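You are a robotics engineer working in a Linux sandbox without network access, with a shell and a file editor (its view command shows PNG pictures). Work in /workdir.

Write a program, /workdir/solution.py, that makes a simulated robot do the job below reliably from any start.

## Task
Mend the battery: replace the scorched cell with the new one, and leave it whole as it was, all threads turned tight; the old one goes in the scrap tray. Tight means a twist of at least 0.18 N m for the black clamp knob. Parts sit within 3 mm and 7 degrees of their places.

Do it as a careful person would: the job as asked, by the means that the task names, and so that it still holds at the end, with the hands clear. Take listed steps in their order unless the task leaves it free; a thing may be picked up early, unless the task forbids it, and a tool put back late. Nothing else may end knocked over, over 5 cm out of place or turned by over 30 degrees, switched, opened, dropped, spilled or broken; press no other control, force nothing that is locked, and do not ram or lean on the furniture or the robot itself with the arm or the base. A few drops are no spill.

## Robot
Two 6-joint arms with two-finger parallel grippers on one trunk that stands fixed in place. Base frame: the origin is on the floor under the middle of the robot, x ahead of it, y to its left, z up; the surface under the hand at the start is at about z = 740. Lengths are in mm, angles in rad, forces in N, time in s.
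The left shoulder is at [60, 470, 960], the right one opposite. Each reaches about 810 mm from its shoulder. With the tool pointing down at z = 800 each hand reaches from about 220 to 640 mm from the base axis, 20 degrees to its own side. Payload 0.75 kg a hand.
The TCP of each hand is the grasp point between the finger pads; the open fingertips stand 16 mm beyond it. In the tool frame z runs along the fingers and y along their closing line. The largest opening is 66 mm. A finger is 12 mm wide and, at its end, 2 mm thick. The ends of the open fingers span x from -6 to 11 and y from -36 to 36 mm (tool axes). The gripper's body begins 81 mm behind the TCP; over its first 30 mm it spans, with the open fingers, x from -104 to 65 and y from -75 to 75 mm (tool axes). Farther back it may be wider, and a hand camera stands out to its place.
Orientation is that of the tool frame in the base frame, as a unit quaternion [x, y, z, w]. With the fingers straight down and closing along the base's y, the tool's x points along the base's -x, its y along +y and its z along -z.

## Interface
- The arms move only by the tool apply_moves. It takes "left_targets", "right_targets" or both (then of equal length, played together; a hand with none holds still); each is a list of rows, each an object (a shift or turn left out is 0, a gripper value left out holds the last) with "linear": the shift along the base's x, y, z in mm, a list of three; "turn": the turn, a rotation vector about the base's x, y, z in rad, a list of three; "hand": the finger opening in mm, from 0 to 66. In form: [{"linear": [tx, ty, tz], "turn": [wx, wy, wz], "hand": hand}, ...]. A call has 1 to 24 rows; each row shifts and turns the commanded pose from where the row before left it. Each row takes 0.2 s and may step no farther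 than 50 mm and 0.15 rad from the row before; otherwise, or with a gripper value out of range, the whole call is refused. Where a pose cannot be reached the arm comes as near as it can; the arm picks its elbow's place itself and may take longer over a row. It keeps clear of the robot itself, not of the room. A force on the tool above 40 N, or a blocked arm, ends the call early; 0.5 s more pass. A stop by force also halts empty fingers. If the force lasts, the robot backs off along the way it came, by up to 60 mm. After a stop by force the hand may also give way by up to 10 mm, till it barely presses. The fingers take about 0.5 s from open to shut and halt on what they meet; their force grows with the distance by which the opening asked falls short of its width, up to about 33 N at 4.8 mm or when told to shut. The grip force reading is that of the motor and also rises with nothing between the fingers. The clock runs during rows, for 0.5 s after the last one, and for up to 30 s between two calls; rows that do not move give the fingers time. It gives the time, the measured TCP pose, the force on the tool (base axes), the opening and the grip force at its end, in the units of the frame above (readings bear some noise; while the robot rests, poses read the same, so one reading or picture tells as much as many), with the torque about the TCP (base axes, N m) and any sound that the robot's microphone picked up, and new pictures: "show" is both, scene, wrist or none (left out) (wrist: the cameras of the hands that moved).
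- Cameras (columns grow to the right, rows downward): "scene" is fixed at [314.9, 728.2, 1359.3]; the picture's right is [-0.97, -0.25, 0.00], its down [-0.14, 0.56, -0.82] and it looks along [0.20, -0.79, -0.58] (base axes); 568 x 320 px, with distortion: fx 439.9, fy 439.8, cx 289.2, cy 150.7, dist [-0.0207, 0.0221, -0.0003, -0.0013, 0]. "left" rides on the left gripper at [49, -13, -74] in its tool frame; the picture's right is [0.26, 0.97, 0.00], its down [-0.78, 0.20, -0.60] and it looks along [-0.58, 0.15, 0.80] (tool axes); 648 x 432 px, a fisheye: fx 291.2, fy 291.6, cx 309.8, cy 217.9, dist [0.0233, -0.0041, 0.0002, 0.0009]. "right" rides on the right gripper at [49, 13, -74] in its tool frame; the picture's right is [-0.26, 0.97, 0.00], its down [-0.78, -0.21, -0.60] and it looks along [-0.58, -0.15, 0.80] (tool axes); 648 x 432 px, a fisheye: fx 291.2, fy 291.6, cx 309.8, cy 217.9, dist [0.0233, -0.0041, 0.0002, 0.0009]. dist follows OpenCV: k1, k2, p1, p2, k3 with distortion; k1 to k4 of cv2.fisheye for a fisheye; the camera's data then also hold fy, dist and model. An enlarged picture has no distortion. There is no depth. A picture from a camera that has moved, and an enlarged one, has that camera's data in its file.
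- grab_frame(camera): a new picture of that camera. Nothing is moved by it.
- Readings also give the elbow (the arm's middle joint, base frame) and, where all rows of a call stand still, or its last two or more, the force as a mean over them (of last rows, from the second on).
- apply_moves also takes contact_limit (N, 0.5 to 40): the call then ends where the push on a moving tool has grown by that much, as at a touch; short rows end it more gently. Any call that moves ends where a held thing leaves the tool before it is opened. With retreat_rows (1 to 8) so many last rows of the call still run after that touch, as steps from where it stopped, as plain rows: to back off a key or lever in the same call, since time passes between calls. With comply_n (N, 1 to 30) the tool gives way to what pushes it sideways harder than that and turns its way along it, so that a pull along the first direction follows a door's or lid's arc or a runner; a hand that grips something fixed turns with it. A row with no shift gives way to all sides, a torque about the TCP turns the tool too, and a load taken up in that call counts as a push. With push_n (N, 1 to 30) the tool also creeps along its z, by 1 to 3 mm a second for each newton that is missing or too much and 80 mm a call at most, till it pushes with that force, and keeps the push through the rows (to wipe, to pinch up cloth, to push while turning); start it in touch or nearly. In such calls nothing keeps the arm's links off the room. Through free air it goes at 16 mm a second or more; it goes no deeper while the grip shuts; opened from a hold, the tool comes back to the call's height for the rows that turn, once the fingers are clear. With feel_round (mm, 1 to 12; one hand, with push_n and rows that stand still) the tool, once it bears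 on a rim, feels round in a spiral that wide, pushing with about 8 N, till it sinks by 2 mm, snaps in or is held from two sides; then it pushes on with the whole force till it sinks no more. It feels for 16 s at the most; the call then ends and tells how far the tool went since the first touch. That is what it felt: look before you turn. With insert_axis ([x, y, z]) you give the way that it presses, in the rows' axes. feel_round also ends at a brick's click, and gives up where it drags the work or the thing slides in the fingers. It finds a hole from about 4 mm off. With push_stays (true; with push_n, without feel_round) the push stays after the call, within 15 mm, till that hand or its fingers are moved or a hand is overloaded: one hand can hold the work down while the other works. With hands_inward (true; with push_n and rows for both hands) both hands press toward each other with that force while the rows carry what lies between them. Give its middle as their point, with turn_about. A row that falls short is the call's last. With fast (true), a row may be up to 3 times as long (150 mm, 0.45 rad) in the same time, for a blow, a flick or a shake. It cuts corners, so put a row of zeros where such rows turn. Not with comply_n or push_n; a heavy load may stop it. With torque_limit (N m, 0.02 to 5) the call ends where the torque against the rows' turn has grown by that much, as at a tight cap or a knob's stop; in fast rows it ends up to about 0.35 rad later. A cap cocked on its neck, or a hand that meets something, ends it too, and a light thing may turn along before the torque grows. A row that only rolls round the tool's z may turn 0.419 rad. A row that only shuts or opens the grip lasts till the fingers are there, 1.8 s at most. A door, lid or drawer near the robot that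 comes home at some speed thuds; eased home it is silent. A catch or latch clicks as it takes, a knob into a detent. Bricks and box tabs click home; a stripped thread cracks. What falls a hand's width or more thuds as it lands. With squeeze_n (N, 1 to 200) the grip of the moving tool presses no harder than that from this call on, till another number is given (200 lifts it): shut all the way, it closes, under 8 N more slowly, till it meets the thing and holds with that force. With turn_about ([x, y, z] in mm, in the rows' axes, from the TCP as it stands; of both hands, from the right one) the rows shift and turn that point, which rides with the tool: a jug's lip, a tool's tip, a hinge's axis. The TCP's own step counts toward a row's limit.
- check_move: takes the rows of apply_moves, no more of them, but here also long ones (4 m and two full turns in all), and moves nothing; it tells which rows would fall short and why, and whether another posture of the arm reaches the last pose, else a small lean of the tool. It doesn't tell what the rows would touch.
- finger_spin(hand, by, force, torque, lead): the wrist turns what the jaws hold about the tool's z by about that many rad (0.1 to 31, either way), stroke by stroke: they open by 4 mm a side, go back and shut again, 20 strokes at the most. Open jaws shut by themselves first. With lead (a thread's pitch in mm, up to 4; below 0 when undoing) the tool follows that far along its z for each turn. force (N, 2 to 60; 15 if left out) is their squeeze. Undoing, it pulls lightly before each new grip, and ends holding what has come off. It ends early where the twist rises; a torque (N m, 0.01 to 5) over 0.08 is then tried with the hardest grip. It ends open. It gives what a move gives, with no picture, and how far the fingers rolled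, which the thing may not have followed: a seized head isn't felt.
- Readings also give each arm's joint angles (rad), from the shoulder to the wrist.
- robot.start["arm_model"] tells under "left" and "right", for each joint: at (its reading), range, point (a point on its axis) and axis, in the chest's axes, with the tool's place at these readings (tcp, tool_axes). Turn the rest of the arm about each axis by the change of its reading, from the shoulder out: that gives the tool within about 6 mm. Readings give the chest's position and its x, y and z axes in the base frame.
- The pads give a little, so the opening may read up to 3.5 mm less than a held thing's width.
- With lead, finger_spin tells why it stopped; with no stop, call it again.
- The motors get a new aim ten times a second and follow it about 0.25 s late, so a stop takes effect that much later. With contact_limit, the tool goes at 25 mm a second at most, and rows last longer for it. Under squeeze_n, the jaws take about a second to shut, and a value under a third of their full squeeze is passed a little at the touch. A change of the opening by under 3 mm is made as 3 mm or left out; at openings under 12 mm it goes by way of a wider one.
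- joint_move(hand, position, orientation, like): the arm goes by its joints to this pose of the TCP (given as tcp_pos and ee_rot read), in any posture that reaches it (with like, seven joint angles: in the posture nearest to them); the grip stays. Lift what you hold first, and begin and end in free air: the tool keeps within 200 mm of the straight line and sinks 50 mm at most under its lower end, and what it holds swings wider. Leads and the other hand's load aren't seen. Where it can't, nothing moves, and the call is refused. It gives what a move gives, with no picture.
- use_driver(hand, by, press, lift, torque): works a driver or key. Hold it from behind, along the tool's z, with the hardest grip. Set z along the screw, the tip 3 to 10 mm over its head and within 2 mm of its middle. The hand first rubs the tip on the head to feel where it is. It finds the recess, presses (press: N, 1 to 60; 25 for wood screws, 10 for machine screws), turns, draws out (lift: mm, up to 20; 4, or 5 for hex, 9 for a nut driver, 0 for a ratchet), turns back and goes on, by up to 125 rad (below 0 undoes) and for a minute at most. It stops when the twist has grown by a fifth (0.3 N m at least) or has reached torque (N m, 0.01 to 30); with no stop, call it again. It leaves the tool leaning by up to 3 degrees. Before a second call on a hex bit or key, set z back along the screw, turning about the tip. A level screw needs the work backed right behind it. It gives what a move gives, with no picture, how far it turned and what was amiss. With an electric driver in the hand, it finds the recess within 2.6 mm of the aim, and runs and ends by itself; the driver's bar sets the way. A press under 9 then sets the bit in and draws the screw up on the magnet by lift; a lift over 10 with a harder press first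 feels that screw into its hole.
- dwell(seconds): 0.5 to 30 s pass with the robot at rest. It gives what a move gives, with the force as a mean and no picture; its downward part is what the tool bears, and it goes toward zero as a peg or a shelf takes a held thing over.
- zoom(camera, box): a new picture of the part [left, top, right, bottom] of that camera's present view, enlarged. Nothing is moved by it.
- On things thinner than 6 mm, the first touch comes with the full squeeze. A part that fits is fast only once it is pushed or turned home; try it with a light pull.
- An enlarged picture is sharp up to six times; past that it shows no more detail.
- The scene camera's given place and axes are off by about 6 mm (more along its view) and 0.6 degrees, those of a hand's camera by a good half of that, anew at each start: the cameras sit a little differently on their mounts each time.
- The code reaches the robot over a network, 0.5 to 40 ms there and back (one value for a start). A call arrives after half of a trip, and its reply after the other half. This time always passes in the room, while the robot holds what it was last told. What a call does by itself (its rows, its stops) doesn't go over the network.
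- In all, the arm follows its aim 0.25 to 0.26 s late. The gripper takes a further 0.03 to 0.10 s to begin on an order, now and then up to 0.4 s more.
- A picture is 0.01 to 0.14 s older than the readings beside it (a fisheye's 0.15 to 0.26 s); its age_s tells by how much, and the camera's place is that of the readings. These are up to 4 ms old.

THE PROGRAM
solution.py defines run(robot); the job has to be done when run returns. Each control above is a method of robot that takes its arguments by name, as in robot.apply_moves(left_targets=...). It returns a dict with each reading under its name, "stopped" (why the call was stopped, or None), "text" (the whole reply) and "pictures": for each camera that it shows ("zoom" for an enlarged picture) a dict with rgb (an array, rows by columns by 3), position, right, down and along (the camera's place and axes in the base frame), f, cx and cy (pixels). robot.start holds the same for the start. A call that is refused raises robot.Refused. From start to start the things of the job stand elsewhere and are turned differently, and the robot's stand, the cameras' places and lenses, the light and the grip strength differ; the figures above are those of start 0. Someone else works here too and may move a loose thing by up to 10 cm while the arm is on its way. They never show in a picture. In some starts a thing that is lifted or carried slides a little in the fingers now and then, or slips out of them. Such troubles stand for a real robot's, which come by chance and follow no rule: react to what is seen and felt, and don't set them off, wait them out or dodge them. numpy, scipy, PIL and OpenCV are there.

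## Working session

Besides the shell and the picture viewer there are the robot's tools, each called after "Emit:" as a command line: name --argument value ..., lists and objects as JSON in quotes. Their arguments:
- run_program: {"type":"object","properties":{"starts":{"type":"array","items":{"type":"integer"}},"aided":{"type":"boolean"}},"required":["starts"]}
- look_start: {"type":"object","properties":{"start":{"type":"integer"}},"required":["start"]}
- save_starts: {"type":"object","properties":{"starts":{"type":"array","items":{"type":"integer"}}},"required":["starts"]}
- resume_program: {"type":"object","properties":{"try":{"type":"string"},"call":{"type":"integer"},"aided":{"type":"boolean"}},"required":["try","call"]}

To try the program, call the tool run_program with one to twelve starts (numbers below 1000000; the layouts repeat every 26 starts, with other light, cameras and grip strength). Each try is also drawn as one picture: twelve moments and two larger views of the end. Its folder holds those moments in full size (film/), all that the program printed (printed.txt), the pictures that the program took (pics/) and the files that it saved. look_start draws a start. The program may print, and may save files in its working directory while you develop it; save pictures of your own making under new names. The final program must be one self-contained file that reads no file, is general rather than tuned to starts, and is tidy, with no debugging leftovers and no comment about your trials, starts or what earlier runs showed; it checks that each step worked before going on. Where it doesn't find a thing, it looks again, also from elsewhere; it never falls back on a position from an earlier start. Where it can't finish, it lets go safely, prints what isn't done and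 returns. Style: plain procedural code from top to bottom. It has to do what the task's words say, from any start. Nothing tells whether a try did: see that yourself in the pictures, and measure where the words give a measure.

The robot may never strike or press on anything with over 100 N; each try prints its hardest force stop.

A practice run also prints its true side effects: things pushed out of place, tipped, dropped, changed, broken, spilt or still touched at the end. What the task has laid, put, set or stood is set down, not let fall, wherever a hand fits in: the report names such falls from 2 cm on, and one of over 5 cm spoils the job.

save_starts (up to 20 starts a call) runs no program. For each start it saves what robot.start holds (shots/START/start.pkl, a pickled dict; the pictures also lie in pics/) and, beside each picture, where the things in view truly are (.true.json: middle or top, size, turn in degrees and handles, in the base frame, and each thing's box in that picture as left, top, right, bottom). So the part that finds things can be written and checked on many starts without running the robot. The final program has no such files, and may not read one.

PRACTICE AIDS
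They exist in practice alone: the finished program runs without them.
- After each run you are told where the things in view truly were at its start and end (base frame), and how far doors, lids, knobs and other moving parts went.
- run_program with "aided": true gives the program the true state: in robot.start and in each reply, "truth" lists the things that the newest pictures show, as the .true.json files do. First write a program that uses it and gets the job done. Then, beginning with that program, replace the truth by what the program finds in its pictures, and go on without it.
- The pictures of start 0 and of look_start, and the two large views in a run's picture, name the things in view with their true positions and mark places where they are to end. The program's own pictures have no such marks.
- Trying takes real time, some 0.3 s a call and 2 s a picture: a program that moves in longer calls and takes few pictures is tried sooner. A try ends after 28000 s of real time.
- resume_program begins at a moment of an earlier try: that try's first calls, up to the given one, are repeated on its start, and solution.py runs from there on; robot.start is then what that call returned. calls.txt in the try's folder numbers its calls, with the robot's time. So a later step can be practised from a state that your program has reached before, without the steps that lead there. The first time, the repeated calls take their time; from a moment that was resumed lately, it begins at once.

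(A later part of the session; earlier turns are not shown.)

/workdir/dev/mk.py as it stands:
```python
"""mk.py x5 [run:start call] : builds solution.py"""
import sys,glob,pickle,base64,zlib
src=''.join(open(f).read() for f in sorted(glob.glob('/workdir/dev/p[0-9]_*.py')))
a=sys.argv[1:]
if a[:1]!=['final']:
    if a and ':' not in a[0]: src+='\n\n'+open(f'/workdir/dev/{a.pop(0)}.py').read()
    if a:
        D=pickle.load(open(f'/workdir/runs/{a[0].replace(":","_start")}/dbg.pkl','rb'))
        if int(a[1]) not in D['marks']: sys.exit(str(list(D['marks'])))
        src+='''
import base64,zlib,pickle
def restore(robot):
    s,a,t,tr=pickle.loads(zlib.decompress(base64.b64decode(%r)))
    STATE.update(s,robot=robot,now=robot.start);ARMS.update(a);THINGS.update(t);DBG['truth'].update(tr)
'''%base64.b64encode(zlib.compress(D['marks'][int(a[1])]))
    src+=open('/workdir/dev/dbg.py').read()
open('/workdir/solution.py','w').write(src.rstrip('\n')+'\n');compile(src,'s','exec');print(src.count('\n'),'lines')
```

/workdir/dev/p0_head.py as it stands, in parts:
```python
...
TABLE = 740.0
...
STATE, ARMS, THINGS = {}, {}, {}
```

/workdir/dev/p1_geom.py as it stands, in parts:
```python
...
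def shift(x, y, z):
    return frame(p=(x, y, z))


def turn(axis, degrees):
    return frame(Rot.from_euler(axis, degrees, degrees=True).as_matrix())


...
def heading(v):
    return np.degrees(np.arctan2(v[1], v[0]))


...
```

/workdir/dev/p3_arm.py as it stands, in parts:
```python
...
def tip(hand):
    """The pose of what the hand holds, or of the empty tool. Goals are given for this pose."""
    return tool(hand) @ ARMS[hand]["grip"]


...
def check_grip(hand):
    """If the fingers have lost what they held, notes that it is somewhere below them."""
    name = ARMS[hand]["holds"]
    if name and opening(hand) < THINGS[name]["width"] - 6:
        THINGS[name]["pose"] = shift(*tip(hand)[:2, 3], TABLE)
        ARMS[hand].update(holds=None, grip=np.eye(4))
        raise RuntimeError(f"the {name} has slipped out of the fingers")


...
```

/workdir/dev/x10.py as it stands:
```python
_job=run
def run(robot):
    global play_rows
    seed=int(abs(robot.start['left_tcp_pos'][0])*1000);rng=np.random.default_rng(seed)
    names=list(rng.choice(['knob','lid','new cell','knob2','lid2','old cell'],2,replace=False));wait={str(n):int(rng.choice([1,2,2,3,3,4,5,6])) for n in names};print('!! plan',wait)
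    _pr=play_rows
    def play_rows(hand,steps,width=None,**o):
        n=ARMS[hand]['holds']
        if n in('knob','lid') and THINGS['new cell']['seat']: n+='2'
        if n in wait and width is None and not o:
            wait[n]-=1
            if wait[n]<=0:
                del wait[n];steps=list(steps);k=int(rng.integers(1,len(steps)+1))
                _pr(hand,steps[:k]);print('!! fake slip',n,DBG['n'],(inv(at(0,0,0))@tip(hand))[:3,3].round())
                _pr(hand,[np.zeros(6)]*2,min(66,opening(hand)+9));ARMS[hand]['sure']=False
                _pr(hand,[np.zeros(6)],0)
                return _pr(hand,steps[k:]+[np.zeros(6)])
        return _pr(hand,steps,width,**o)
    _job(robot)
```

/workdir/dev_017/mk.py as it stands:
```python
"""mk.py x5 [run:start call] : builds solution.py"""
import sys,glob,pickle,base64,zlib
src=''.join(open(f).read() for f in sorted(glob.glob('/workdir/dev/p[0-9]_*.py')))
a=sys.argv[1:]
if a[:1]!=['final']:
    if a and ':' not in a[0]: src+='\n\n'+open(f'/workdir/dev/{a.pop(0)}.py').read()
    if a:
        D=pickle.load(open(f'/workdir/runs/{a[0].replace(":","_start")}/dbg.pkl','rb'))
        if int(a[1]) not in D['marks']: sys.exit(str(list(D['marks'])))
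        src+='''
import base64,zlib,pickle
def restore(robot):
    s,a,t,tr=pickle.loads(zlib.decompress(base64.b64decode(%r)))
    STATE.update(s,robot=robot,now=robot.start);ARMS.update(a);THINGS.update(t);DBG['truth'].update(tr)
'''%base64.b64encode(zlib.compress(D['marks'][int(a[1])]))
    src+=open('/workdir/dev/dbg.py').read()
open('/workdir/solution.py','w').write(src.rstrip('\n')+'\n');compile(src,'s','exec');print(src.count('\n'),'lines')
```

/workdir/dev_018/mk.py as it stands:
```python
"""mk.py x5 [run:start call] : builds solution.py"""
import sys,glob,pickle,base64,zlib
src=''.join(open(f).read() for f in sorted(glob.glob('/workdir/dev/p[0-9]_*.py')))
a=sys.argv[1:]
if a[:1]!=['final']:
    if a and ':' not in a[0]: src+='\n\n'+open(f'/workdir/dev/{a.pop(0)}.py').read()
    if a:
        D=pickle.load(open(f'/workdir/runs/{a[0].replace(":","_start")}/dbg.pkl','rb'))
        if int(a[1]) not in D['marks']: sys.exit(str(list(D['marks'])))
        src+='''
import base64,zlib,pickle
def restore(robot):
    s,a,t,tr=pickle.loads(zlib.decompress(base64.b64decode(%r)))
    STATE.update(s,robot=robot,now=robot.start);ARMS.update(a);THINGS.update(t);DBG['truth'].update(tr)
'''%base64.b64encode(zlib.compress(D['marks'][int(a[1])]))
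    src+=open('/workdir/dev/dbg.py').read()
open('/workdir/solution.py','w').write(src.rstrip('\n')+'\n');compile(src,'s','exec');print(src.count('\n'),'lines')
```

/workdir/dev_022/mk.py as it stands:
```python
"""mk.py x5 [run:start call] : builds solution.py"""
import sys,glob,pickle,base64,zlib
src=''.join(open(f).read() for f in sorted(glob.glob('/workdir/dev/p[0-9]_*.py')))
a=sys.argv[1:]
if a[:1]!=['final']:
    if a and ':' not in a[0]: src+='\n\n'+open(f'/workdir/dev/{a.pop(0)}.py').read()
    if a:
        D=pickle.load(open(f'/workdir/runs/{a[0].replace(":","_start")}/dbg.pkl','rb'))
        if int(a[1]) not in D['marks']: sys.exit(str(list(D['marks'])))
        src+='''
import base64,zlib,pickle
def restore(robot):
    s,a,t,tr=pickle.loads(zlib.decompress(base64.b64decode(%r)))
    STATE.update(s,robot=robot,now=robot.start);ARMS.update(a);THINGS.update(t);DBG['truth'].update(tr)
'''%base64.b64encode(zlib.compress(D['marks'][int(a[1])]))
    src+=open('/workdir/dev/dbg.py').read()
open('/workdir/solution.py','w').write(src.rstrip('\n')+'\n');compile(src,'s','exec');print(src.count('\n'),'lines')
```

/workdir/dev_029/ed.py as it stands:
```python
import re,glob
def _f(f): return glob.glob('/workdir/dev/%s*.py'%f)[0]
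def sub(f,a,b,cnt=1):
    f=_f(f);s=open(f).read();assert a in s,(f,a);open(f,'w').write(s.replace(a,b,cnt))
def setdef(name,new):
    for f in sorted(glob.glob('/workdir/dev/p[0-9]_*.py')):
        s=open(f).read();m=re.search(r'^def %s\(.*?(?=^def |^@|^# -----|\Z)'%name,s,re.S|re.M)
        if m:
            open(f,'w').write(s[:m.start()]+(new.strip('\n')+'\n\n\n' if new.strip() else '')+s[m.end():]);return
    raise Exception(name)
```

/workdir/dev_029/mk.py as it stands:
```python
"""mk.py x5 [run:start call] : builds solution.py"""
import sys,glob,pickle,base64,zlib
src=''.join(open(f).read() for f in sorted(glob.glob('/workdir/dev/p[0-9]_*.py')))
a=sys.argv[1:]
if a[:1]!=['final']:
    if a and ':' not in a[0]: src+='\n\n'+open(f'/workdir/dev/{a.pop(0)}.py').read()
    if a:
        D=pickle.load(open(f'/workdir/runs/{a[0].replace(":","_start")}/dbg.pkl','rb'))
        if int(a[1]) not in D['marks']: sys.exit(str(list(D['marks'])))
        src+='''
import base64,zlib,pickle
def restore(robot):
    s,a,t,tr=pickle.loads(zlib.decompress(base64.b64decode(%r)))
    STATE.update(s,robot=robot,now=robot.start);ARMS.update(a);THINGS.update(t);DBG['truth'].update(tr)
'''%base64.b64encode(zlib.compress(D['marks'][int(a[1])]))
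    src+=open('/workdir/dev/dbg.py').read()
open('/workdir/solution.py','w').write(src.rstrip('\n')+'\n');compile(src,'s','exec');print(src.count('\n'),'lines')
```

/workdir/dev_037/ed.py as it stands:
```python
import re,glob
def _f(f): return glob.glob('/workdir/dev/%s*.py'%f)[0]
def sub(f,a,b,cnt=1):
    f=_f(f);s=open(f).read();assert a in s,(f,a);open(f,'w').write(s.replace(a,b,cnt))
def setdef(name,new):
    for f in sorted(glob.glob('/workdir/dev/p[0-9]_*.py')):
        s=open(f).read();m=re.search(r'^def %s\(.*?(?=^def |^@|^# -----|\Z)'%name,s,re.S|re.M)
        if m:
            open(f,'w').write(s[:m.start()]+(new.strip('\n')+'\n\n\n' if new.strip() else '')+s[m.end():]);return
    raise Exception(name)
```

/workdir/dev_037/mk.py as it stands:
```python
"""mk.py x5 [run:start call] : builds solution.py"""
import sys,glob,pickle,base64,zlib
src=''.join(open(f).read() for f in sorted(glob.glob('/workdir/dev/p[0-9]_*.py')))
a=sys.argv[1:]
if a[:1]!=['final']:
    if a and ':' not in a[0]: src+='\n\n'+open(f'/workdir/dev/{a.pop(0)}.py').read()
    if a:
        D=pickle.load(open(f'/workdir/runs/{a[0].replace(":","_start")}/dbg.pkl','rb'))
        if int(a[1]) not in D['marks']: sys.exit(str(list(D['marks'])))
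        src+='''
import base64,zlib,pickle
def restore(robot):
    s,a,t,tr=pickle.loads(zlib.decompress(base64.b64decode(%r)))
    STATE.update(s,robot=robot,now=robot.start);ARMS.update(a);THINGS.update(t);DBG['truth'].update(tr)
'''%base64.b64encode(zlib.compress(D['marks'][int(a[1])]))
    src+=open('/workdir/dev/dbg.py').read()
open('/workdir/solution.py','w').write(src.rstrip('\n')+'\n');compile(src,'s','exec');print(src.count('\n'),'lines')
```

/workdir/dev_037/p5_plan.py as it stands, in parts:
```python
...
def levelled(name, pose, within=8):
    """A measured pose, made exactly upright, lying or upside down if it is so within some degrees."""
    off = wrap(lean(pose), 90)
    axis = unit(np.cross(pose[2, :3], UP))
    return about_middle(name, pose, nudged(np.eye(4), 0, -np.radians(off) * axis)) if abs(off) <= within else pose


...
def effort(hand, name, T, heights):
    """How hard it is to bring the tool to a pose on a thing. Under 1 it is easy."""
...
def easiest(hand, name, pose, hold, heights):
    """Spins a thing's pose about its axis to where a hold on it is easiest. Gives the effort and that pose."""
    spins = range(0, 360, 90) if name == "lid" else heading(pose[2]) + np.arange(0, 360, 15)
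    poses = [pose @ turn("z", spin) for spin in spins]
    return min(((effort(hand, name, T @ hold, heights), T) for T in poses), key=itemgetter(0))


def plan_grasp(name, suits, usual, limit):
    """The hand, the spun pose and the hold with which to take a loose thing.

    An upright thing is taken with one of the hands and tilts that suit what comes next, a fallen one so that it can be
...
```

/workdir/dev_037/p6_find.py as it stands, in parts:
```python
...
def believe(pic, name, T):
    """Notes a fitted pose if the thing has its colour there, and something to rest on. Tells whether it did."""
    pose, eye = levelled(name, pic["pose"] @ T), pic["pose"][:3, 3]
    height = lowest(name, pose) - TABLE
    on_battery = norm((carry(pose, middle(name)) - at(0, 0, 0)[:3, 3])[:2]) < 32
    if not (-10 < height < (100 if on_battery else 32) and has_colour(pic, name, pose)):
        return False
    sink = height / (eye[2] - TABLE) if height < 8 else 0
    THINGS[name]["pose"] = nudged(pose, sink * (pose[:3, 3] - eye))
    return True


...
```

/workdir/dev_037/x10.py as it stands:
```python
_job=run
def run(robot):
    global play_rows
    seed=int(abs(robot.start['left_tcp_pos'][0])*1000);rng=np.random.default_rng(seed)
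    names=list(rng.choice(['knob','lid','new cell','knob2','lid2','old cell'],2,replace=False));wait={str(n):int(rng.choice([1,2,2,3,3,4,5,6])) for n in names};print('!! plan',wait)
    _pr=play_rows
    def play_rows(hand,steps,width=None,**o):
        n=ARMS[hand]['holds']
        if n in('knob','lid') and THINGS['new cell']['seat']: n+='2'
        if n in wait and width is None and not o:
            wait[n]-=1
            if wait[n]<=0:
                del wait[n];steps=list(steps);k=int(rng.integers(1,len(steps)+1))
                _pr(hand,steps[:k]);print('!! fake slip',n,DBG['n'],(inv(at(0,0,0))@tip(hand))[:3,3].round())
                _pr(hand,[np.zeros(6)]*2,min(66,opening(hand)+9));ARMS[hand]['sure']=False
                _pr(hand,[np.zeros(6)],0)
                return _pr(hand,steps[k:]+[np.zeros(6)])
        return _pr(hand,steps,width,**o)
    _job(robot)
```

```bash
cd /workdir/dev && python3 - <<'E'
from ed import *
sub('p5','''    """Spins a thing's pose about its axis to where a hold on it is easiest. Gives the effort and that pose."""
    spins = range(0, 360, 90) if name == "lid" else heading(pose[2]) + np.arange(0, 360, 15)
    poses = [pose @ turn("z", spin) for spin in spins]
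    return min(((effort(hand, name, T @ hold, heights), T) for T in poses), key=itemgetter(0))
''','''    """Spins a thing's pose about its axis to where a hold on it is easiest. Gives the effort and that pose.

    The lid's sides are alike, but it is held by the same ones where that is easy, so that it goes back as it was.
    """
    spins = range(0, 360, 90) if name == "lid" else heading(pose[2]) + np.arange(0, 360, 15)
    poses = [pose @ turn("z", spin) for spin in spins]
    options = [(effort(hand, name, T @ hold, heights), T) for T in poses]
    return options[0] if name == "lid" and options[0][0] < 0.7 else min(options, key=itemgetter(0))
''')
sub('p3','''        THINGS[name]["pose"] = shift(*tip(hand)[:2, 3], TABLE)
''','''        THINGS[name]["pose"] = shift(*tip(hand)[:2, 3], TABLE) @ turn("z", heading(tip(hand)[:3, 0]))
''')
sub('p6','''    sink = height / (eye[2] - TABLE) if height < 8 else 0
''','''    if name == "lid":
        pose = max((pose @ turn("z", spin) for spin in range(0, 360, 90)), key=lambda spun: spun[:3, 0] @ last[:3, 0])
    sink = height / (eye[2] - TABLE) if height < 8 else 0
''')
sub('p6','''    pose, eye = levelled(name, pic["pose"] @ T), pic["pose"][:3, 3]
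''','''    pose, last, eye = levelled(name, pic["pose"] @ T), THINGS[name]["pose"], pic["pose"][:3, 3]
''')
sub('p6','''    if name == "lid":
        pose = max(''','''    if name == "lid" and last is not None:
        pose = max(''')
E
cd .. && cat > dev/x13.py <<'E'
E
sed "s/rng.choice(\['knob','lid','new cell','knob2','lid2','old cell'\],2,replace=False)/[rng.choice(['lid','lid2']),rng.choice(['knob','knob2','new cell'])]/; s/\[1,2,2,3,3,4,5,6\]/[2,3,3,4,4,5]/; s/if n in wait and width is None and not o:/if n in wait and width is None and not o and len(steps)>1:/" dev/x10.py > dev/x13.py && diff dev/x10.py dev/x13.py | grep -c '^>' ; python3 dev/mk.py x13
```

```text
2
1939 lines
```

Emit:
run_program --starts '[107,112,113,114,115,116,117,118]' --aided true

```text
start 107: the program ran to its end; ended at 611 s after 405 calls; force stops 0; side effects: none; picture: runs/040_start107/film.png
truly, at the start (base frame, mm): green cell middle [484.0, 119.0, 782.0], turned -90.0 degrees; green cell middle [484.0, 91.0, 782.0], turned -90.0 degrees; green cell middle [456.0, 119.0, 782.0], turned -90.0 degrees; new cell middle [311.0, 48.0, 772.0], turned -125.0 degrees; blue contact lid middle [470.0, 105.0, 817.0], turned -90.0 degrees; black clamp knob middle [470.0, 105.0, 832.0], turned -90.0 degrees; scorched cell middle [456.0, 91.0, 782.0], turned -90.0 degrees; scrap top [448.0, -64.0, 744.0], turned -96.0 degrees; cell stand middle [490.0, 245.0, 750.0], turned -90.0 degrees; battery case middle [470.0, 105.0, 790.0], turned -90.0 degrees; blue blade fuse middle [468.0, 426.0, 758.0], turned -90.0 degrees; green terminal plug middle [520.0, 426.0, 757.0], turned -90.0 degrees; red blade fuse middle [468.0, 478.0, 758.0], turned -90.0 degrees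; scrap tray middle [448.0, -64.0, 754.0], turned -96.0 degrees; orange terminal plug middle [576.0, 426.0, 757.0], turned -90.0 degrees; green terminal plug middle [520.0, 478.0, 757.0], turned 90.0 degrees
truly, at the end (base frame, mm): green cell middle [484.0, 119.0, 782.0], turned -90.0 degrees; green cell middle [484.0, 91.0, 782.0], turned -90.0 degrees; green cell middle [456.0, 119.0, 782.0], turned -91.0 degrees; new cell middle [456.0, 91.0, 782.0], turned -15.0 degrees; blue contact lid middle [470.0, 104.0, 817.0], turned -91.0 degrees; black clamp knob middle [470.0, 105.0, 832.0], turned -125.0 degrees; scorched cell middle [437.0, -32.0, 776.0], turned 164.0 degrees; scrap top [449.0, -65.0, 744.0], turned -96.0 degrees; ball bearing middle [485.0, -355.0, 745.0], turned -90.0 degrees; blue blade fuse middle [468.0, 426.0, 758.0], turned -90.0 degrees; ball bearing middle [485.0, -285.0, 745.0], turned -90.0 degrees; cell stand middle [490.0, 245.0, 750.0], turned -90.0 degrees; red blade fuse middle [468.0, 478.0, 758.0], turned -90.0 degrees; green terminal plug middle [520.0, 426.0, 757.0], turned -90.0 degrees; brass contact ring middle [520.0, -220.0, 744.0], turned -90.0 degrees; brass contact ring middle [555.0, -355.0, 744.0], turned -90.0 degrees

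start 112: the program ran to its end; ended at 819 s after 562 calls; force stops 0; side effects: none; picture: runs/040_start112/film.png
truly, at the start (base frame, mm): green cell middle [534.0, 119.0, 782.0], turned -90.0 degrees; green cell middle [506.0, 119.0, 782.0], turned -90.0 degrees; new cell middle [445.0, 203.0, 772.0], turned 36.0 degrees; blue contact lid middle [520.0, 105.0, 817.0], turned -90.0 degrees; black clamp knob middle [520.0, 105.0, 832.0], turned -90.0 degrees; scorched cell middle [506.0, 91.0, 782.0], turned -90.0 degrees; scrap top [636.0, 90.0, 744.0], turned -78.0 degrees; cell stand middle [540.0, 245.0, 750.0], turned -90.0 degrees; battery case middle [520.0, 105.0, 790.0], turned -90.0 degrees; blue blade fuse middle [518.0, 426.0, 758.0], turned -90.0 degrees; red blade fuse middle [518.0, 478.0, 758.0], turned -90.0 degrees; green terminal plug middle [570.0, 426.0, 757.0], turned -90.0 degrees; green terminal plug middle [570.0, 478.0, 757.0], turned 90.0 degrees; yellow blade fuse middle [518.0, 530.0, 758.0], turned -90.0 degrees; slotted pad middle [570.0, 478.0, 747.0], turned -90.0 degrees
truly, at the end (base frame, mm): green cell middle [534.0, 119.0, 782.0], turned -91.0 degrees; green cell middle [534.0, 91.0, 782.0], turned -87.0 degrees; green cell middle [506.0, 119.0, 782.0], turned -89.0 degrees; new cell middle [506.0, 91.0, 782.0], turned 119.0 degrees; blue contact lid middle [520.0, 105.0, 817.0], turned -89.0 degrees; black clamp knob middle [520.0, 105.0, 832.0], turned -127.0 degrees; scorched cell middle [613.0, 115.0, 776.0], turned 165.0 degrees; scrap top [636.0, 90.0, 744.0], turned -78.0 degrees; blue blade fuse middle [518.0, 426.0, 758.0], turned -90.0 degrees; ball bearing middle [535.0,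 -355.0, 745.0], turned -90.0 degrees; ball bearing middle [535.0, -285.0, 745.0], turned -90.0 degrees; cell stand middle [540.0, 245.0, 750.0], turned -90.0 degrees; green terminal plug middle [570.0, 426.0, 757.0], turned -90.0 degrees; brass contact ring middle [570.0, -220.0, 744.0], turned -90.0 degrees; green terminal plug middle [570.0, 478.0, 757.0], turned 90.0 degrees; battery case middle [520.0, 105.0, 790.0], turned -91.0 degrees

start 113: the program ran to its end; ended at 771 s after 512 calls; force stops 0; side effects: none; picture: runs/040_start113/film.png
truly, at the start (base frame, mm): green cell middle [534.0, 91.0, 782.0], turned -90.0 degrees; green cell middle [506.0, 119.0, 782.0], turned -90.0 degrees; new cell middle [629.0, 153.0, 772.0], turned 155.0 degrees; blue contact lid middle [520.0, 105.0, 817.0], turned -90.0 degrees; black clamp knob middle [520.0, 105.0, 832.0], turned -90.0 degrees; scorched cell middle [506.0, 91.0, 782.0], turned -90.0 degrees; scrap top [590.0, -62.0, 744.0], turned -70.0 degrees; cell stand middle [540.0, 245.0, 750.0], turned -90.0 degrees; battery case middle [520.0, 105.0, 790.0], turned -90.0 degrees; blue blade fuse middle [518.0, 426.0, 758.0], turned -90.0 degrees; green terminal plug middle [570.0, 426.0, 757.0], turned -90.0 degrees; red blade fuse middle [518.0, 478.0, 758.0], turned -90.0 degrees; scrap tray middle [590.0, -62.0, 754.0], turned -70.0 degrees
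truly, at the end (base frame, mm): green cell middle [534.0, 119.0, 782.0], turned -91.0 degrees; green cell middle [534.0, 91.0, 782.0], turned -89.0 degrees; green cell middle [506.0, 119.0, 782.0], turned -94.0 degrees; new cell middle [506.0, 91.0, 782.0], turned -62.0 degrees; blue contact lid middle [519.0, 105.0, 817.0], turned -89.0 degrees; black clamp knob middle [520.0, 105.0, 832.0], turned 83.0 degrees; scorched cell middle [592.0, -97.0, 776.0], turned 177.0 degrees; scrap top [590.0, -62.0, 744.0], turned -70.0 degrees; blue blade fuse middle [518.0, 426.0, 758.0], turned -90.0 degrees; ball bearing middle [535.0, -355.0, 745.0], turned -90.0 degrees; cell stand middle [540.0, 245.0, 750.0], turned -90.0 degrees; ball bearing middle [535.0, -285.0, 745.0], turned -90.0 degrees; red blade fuse middle [518.0, 478.0, 758.0], turned -90.0 degrees; green terminal plug middle [570.0, 426.0, 757.0], turned -90.0 degrees; battery case middle [520.0, 105.0, 790.0], turned -90.0 degrees; brass contact ring middle [570.0, -220.0, 744.0], turned -90.0 degrees

start 114: the program ran to its end; ended at 555 s after 362 calls; force stops 0; side effects: none; picture: runs/040_start114/film.png
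truly, at the start (base frame, mm): green cell middle [534.0, 169.0, 782.0], turned -90.0 degrees; green cell middle [506.0, 169.0, 782.0], turned -90.0 degrees; new cell middle [476.0, 319.0, 772.0], turned -42.0 degrees; blue contact lid middle [520.0, 155.0, 817.0], turned -90.0 degrees; black clamp knob middle [520.0, 155.0, 832.0], turned -90.0 degrees; scorched cell middle [506.0, 141.0, 782.0], turned -90.0 degrees; scrap top [479.0, 17.0, 744.0], turned -116.0 degrees; scrap tray middle [479.0, 17.0, 754.0], turned -116.0 degrees; brass contact ring middle [570.0, -170.0, 744.0], turned -90.0 degrees; ball bearing middle [535.0, -235.0, 745.0], turned -90.0 degrees; battery case middle [520.0, 155.0, 790.0], turned -90.0 degrees; cell stand middle [540.0, 295.0, 750.0], turned -90.0 degrees; ball bearing middle [535.0, -305.0, 745.0], turned -90.0 degrees; brass contact ring middle [605.0, -235.0, 744.0], turned -90.0 degrees; blue spacer middle [645.0, -170.0, 744.0], turned -90.0 degrees; blue blade fuse middle [518.0, 476.0, 758.0], turned -90.0 degrees
truly, at the end (base frame, mm): green cell middle [534.0, 169.0, 782.0], turned -90.0 degrees; green cell middle [533.0, 141.0, 782.0], turned -91.0 degrees; green cell middle [506.0, 169.0, 782.0], turned -88.0 degrees; new cell middle [505.0, 141.0, 782.0], turned 33.0 degrees; blue contact lid middle [519.0, 155.0, 817.0], turned -89.0 degrees; black clamp knob middle [520.0, 155.0, 832.0], turned -133.0 degrees; scorched cell middle [480.0, 52.0, 776.0], turned 180.0 degrees; scrap top [479.0, 17.0, 744.0], turned -116.0 degrees; cell stand middle [540.0, 295.0, 750.0], turned -90.0 degrees; ball bearing middle [535.0, -305.0, 745.0], turned -90.0 degrees; ball bearing middle [535.0, -235.0, 745.0], turned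 -90.0 degrees; battery case middle [520.0, 155.0, 790.0], turned -90.0 degrees; green terminal plug middle [570.0, 476.0, 757.0], turned -90.0 degrees; slip ring rotor middle [615.0, -420.0, 804.0], turned -90.0 degrees; brass contact ring middle [605.0, -305.0, 744.0], turned -90.0 degrees; brass contact ring middle [570.0, -170.0, 744.0], turned -90.0 degrees

start 115: the program ran to its end; ended at 563 s after 364 calls; force stops 0; side effects: none; picture: runs/040_start115/film.png
truly, at the start (base frame, mm): green cell middle [484.0, 119.0, 782.0], turned -90.0 degrees; green cell middle [456.0, 119.0, 782.0], turned -90.0 degrees; new cell middle [409.0, 226.0, 772.0], turned -125.0 degrees; blue contact lid middle [470.0, 105.0, 817.0], turned -90.0 degrees; black clamp knob middle [470.0, 105.0, 832.0], turned -90.0 degrees; scorched cell middle [456.0, 91.0, 782.0], turned -90.0 degrees; scrap top [550.0, -40.0, 744.0], turned -81.0 degrees; cell stand middle [490.0, 245.0, 750.0], turned -90.0 degrees; blue blade fuse middle [468.0, 426.0, 758.0], turned -90.0 degrees; green terminal plug middle [520.0, 426.0, 757.0], turned -90.0 degrees; scrap tray middle [550.0, -40.0, 754.0], turned -81.0 degrees; battery case middle [470.0, 105.0, 790.0], turned -90.0 degrees; red blade fuse middle [468.0, 478.0, 758.0], turned -90.0 degrees; brass contact ring middle [520.0, -220.0, 744.0], turned -90.0 degrees; ball bearing middle [485.0, -285.0, 745.0], turned -90.0 degrees; green terminal plug middle [520.0, 478.0, 757.0], turned 90.0 degrees
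truly, at the end (base frame, mm): green cell middle [484.0, 119.0, 782.0], turned -90.0 degrees; green cell middle [484.0, 91.0, 782.0], turned -90.0 degrees; green cell middle [456.0, 119.0, 782.0], turned -94.0 degrees; new cell middle [456.0, 91.0, 782.0], turned -34.0 degrees; blue contact lid middle [470.0, 105.0, 817.0], turned -90.0 degrees; black clamp knob middle [470.0, 105.0, 832.0], turned -122.0 degrees; scorched cell middle [532.0, -13.0, 776.0], turned -180.0 degrees; scrap top [551.0, -40.0, 744.0], turned -81.0 degrees; blue blade fuse middle [468.0, 426.0, 758.0], turned -90.0 degrees; ball bearing middle [485.0, -355.0, 745.0], turned -90.0 degrees; ball bearing middle [485.0, -285.0, 745.0], turned -90.0 degrees; cell stand middle [490.0, 245.0, 750.0], turned -90.0 degrees; red blade fuse middle [468.0, 478.0, 758.0], turned -90.0 degrees; green terminal plug middle [520.0, 426.0, 757.0], turned -90.0 degrees; brass contact ring middle [520.0, -220.0, 744.0], turned -90.0 degrees; yellow blade fuse middle [468.0, 530.0, 758.0], turned -90.0 degrees

start 116: the program ran to its end; ended at 595 s after 394 calls; force stops 0; side effects: none; picture: runs/040_start116/film.png
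truly, at the start (base frame, mm): green cell middle [534.0, 119.0, 782.0], turned -90.0 degrees; green cell middle [506.0, 119.0, 782.0], turned -90.0 degrees; new cell middle [373.0, 207.0, 772.0], turned 96.0 degrees; blue contact lid middle [520.0, 105.0, 817.0], turned -90.0 degrees; black clamp knob middle [520.0, 105.0, 832.0], turned -90.0 degrees; scorched cell middle [506.0, 91.0, 782.0], turned -90.0 degrees; scrap top [458.0, -40.0, 744.0], turned -94.0 degrees; scrap tray middle [458.0, -40.0, 754.0], turned -94.0 degrees; battery case middle [520.0, 105.0, 790.0], turned -90.0 degrees; brass contact ring middle [570.0, -220.0, 744.0], turned -90.0 degrees; ball bearing middle [535.0, -285.0, 745.0], turned -90.0 degrees; cell stand middle [540.0, 245.0, 750.0], turned -90.0 degrees; blue blade fuse middle [518.0, 426.0, 758.0], turned -90.0 degrees; brass contact ring middle [605.0, -285.0, 744.0], turned -90.0 degrees; blue spacer middle [645.0, -220.0, 744.0], turned -90.0 degrees; ball bearing middle [535.0, -355.0, 745.0], turned -90.0 degrees
truly, at the end (base frame, mm): green cell middle [534.0, 119.0, 782.0], turned -90.0 degrees; green cell middle [534.0, 91.0, 782.0], turned -87.0 degrees; green cell middle [506.0, 119.0, 782.0], turned -88.0 degrees; new cell middle [506.0, 91.0, 782.0], turned -171.0 degrees; blue contact lid middle [520.0, 105.0, 817.0], turned -89.0 degrees; black clamp knob middle [520.0, 105.0, 832.0], turned -144.0 degrees; scorched cell middle [447.0, -9.0, 776.0], turned -180.0 degrees; scrap top [459.0, -40.0, 744.0], turned -94.0 degrees; blue blade fuse middle [518.0, 426.0, 758.0], turned -90.0 degrees; ball bearing middle [535.0, -355.0, 745.0], turned -90.0 degrees; ball bearing middle [535.0, -285.0, 745.0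], turned -90.0 degrees; red blade fuse middle [518.0, 478.0, 758.0], turned -90.0 degrees; cell stand middle [540.0, 245.0, 750.0], turned -90.0 degrees; green terminal plug middle [570.0, 426.0, 757.0], turned -90.0 degrees; yellow blade fuse middle [518.0, 530.0, 758.0], turned -90.0 degrees; brass contact ring middle [570.0, -220.0, 744.0], turned -90.0 degrees

start 117: the program ran to its end; ended at 662 s after 430 calls; force stops 0; side effects: none; picture: runs/040_start117/film.png
truly, at the start (base frame, mm): green cell middle [484.0, 91.0, 782.0], turned -90.0 degrees; green cell middle [456.0, 119.0, 782.0], turned -90.0 degrees; new cell middle [543.0, 49.0, 772.0], turned -64.0 degrees; blue contact lid middle [470.0, 105.0, 817.0], turned -90.0 degrees; black clamp knob middle [470.0, 105.0, 832.0], turned -90.0 degrees; scorched cell middle [456.0, 91.0, 782.0], turned -90.0 degrees; scrap top [473.0, -54.0, 744.0], turned -70.0 degrees; scrap tray middle [473.0, -54.0, 754.0], turned -70.0 degrees; battery case middle [470.0, 105.0, 790.0], turned -90.0 degrees; brass contact ring middle [520.0, -220.0, 744.0], turned -90.0 degrees; cell stand middle [490.0, 245.0, 750.0], turned -90.0 degrees; ball bearing middle [485.0, -285.0, 745.0], turned -90.0 degrees; blue blade fuse middle [468.0, 426.0, 758.0], turned -90.0 degrees; blue spacer middle [595.0, -220.0, 744.0], turned -90.0 degrees; brass contact ring middle [555.0, -285.0, 744.0], turned -90.0 degrees; green terminal plug middle [520.0, 426.0, 757.0], turned -90.0 degrees
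truly, at the end (base frame, mm): green cell middle [484.0, 119.0, 782.0], turned -91.0 degrees; green cell middle [484.0, 91.0, 782.0], turned -91.0 degrees; green cell middle [456.0, 119.0, 782.0], turned -92.0 degrees; new cell middle [456.0, 91.0, 782.0], turned 19.0 degrees; blue contact lid middle [469.0, 105.0, 817.0], turned -90.0 degrees; black clamp knob middle [470.0, 105.0, 832.0], turned 118.0 degrees; scorched cell middle [446.0, -34.0, 776.0], turned 167.0 degrees; scrap top [473.0, -54.0, 744.0], turned -70.0 degrees; ball bearing middle [485.0, -355.0, 745.0], turned -90.0 degrees; ball bearing middle [485.0, -285.0, 745.0], turned -90.0 degrees; cell stand middle [490.0, 245.0, 750.0], turned -90.0 degrees; green terminal plug middle [520.0, 426.0, 757.0], turned -90.0 degrees; green terminal plug middle [520.0, 478.0, 757.0], turned 90.0 degrees; brass contact ring middle [520.0, -220.0, 744.0], turned -90.0 degrees; slotted pad middle [520.0, 478.0, 747.0], turned -90.0 degrees; brass contact ring middle [555.0, -355.0, 744.0], turned -90.0 degrees

start 118: the program ran to its end; ended at 733 s after 479 calls; force stops 0; side effects: none; picture: runs/040_start118/film.png
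truly, at the start (base frame, mm): green cell middle [484.0, 41.0, 782.0], turned -90.0 degrees; green cell middle [456.0, 69.0, 782.0], turned -90.0 degrees; new cell middle [579.0, 0.0, 772.0], turned -39.0 degrees; blue contact lid middle [470.0, 55.0, 817.0], turned -90.0 degrees; black clamp knob middle [470.0, 55.0, 832.0], turned -90.0 degrees; scorched cell middle [456.0, 41.0, 782.0], turned -90.0 degrees; scrap top [532.0, -107.0, 744.0], turned -75.0 degrees; cell stand middle [490.0, 195.0, 750.0], turned -90.0 degrees; battery case middle [470.0, 55.0, 790.0], turned -90.0 degrees; blue blade fuse middle [468.0, 376.0, 758.0], turned -90.0 degrees; scrap tray middle [532.0, -107.0, 754.0], turned -75.0 degrees; green terminal plug middle [520.0, 376.0, 757.0], turned -90.0 degrees; red blade fuse middle [468.0, 428.0, 758.0], turned -90.0 degrees; brass contact ring middle [520.0, -270.0, 744.0], turned -90.0 degrees; orange terminal plug middle [576.0, 376.0, 757.0], turned -90.0 degrees; green terminal plug middle [520.0, 428.0, 757.0], turned 90.0 degrees
truly, at the end (base frame, mm): green cell middle [484.0, 69.0, 782.0], turned -91.0 degrees; green cell middle [484.0, 41.0, 782.0], turned -91.0 degrees; green cell middle [456.0, 69.0, 782.0], turned -86.0 degrees; new cell middle [455.0, 41.0, 782.0], turned 111.0 degrees; blue contact lid middle [469.0, 55.0, 817.0], turned -90.0 degrees; black clamp knob middle [470.0, 55.0, 832.0], turned -125.0 degrees; scorched cell middle [526.0, -141.0, 776.0], turned 122.0 degrees; scrap top [532.0, -107.0, 744.0], turned -75.0 degrees; blue blade fuse middle [468.0, 376.0, 758.0], turned -90.0 degrees; red blade fuse middle [468.0, 428.0, 758.0], turned -90.0 degrees; ball bearing middle [485.0, -335.0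, 745.0], turned -90.0 degrees; ball bearing middle [485.0, -405.0, 745.0], turned -90.0 degrees; yellow blade fuse middle [468.0, 480.0, 758.0], turned -90.0 degrees; green terminal plug middle [520.0, 376.0, 757.0], turned -90.0 degrees; cell stand middle [490.0, 195.0, 750.0], turned -90.0 degrees; brass contact ring middle [520.0, -270.0, 744.0], turned -90.0 degrees
```

```bash
cd /workdir; dev/sm 040 | grep -v -E '^!! plan|not sighted'; cp -r dev dev_040; python3 dev/mk.py final
```

```text
== 040_start107/printed.txt
!! fake slip lid 129 [ 4. -1. 84.]
Mishap: the lid has slipped out of the fingers.
!! fake slip new cell 225 [-15. -12.  38.]
Mishap: the new cell has slipped out of the fingers.
The battery is mended.
F0.37 F0.34 F0.32 F0.32 
== 040_start112/printed.txt
!! fake slip lid 157 [-136.   26.   65.]
Mishap: the lid has slipped out of the fingers.
Mishap: the left hand doesn't come to rest where it should.
!! fake slip knob2 361 [  1.  -3. 113.]
Mishap: the knob has slipped out of the fingers.
The battery is mended.
F0.38 F0.35 F0.32 F0.31 
== 040_start113/printed.txt
!! fake slip knob 108 [  2.  -2. 119.]
Mishap: the knob has slipped out of the fingers.
Mishap: the left arm was stopped: stopped in row 6 (left hand): the held thing left the tool; the commanded pose is now the measured one.
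!! fake slip lid2 368 [  0.   1. 103.]
Mishap: the lid has slipped out of the fingers.
The battery is mended.
F0.33 F0.42 F0.38 F0.33 
== 040_start114/printed.txt
!! fake slip new cell 198 [-15. -12.  40.]
Mishap: the new cell has slipped out of the fingers.
!! fake slip lid2 227 [ -0.   1. 117.]
Mishap: the lid has slipped out of the fingers.
The battery is mended.
F0.39 F0.33 F0.32 T0.07 
== 040_start115/printed.txt
!! fake slip knob 104 [-126.  -80.   58.]
Mishap: the knob has slipped out of the fingers.
!! fake slip lid 128 [-50. 219.  38.]
Mishap: the lid has slipped out of the fingers.
The battery is mended.
F0.38 F0.45 F0.37 F0.4 
== 040_start116/printed.txt
!! fake slip lid2 245 [ -3.  -0. 104.]
Mishap: the lid has slipped out of the fingers.
!! fake slip knob2 268 [ -2.  -0. 126.]
Mishap: the knob has slipped out of the fingers.
The battery is mended.
F0.4 F0.35 F0.32 F0.41 
== 040_start117/printed.txt
!! fake slip knob 98 [ -1.  -1. 114.]
Mishap: the knob has slipped out of the fingers.
!! fake slip lid2 308 [-1.  0. 98.]
Mishap: the lid has slipped out of the fingers.
The battery is mended.
F0.3 F0.41 F0.41 F0.43 F0.33 
== 040_start118/printed.txt
!! fake slip lid 139 [-0. -2. 82.]
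Mishap: the lid has slipped out of the fingers.
!! fake slip new cell 266 [-92. -17.  35.]
Mishap: the new cell has slipped out of the fingers.
The battery is mended.
F0.32 F0.37 F0.41 F0.37 
1845 lines
```

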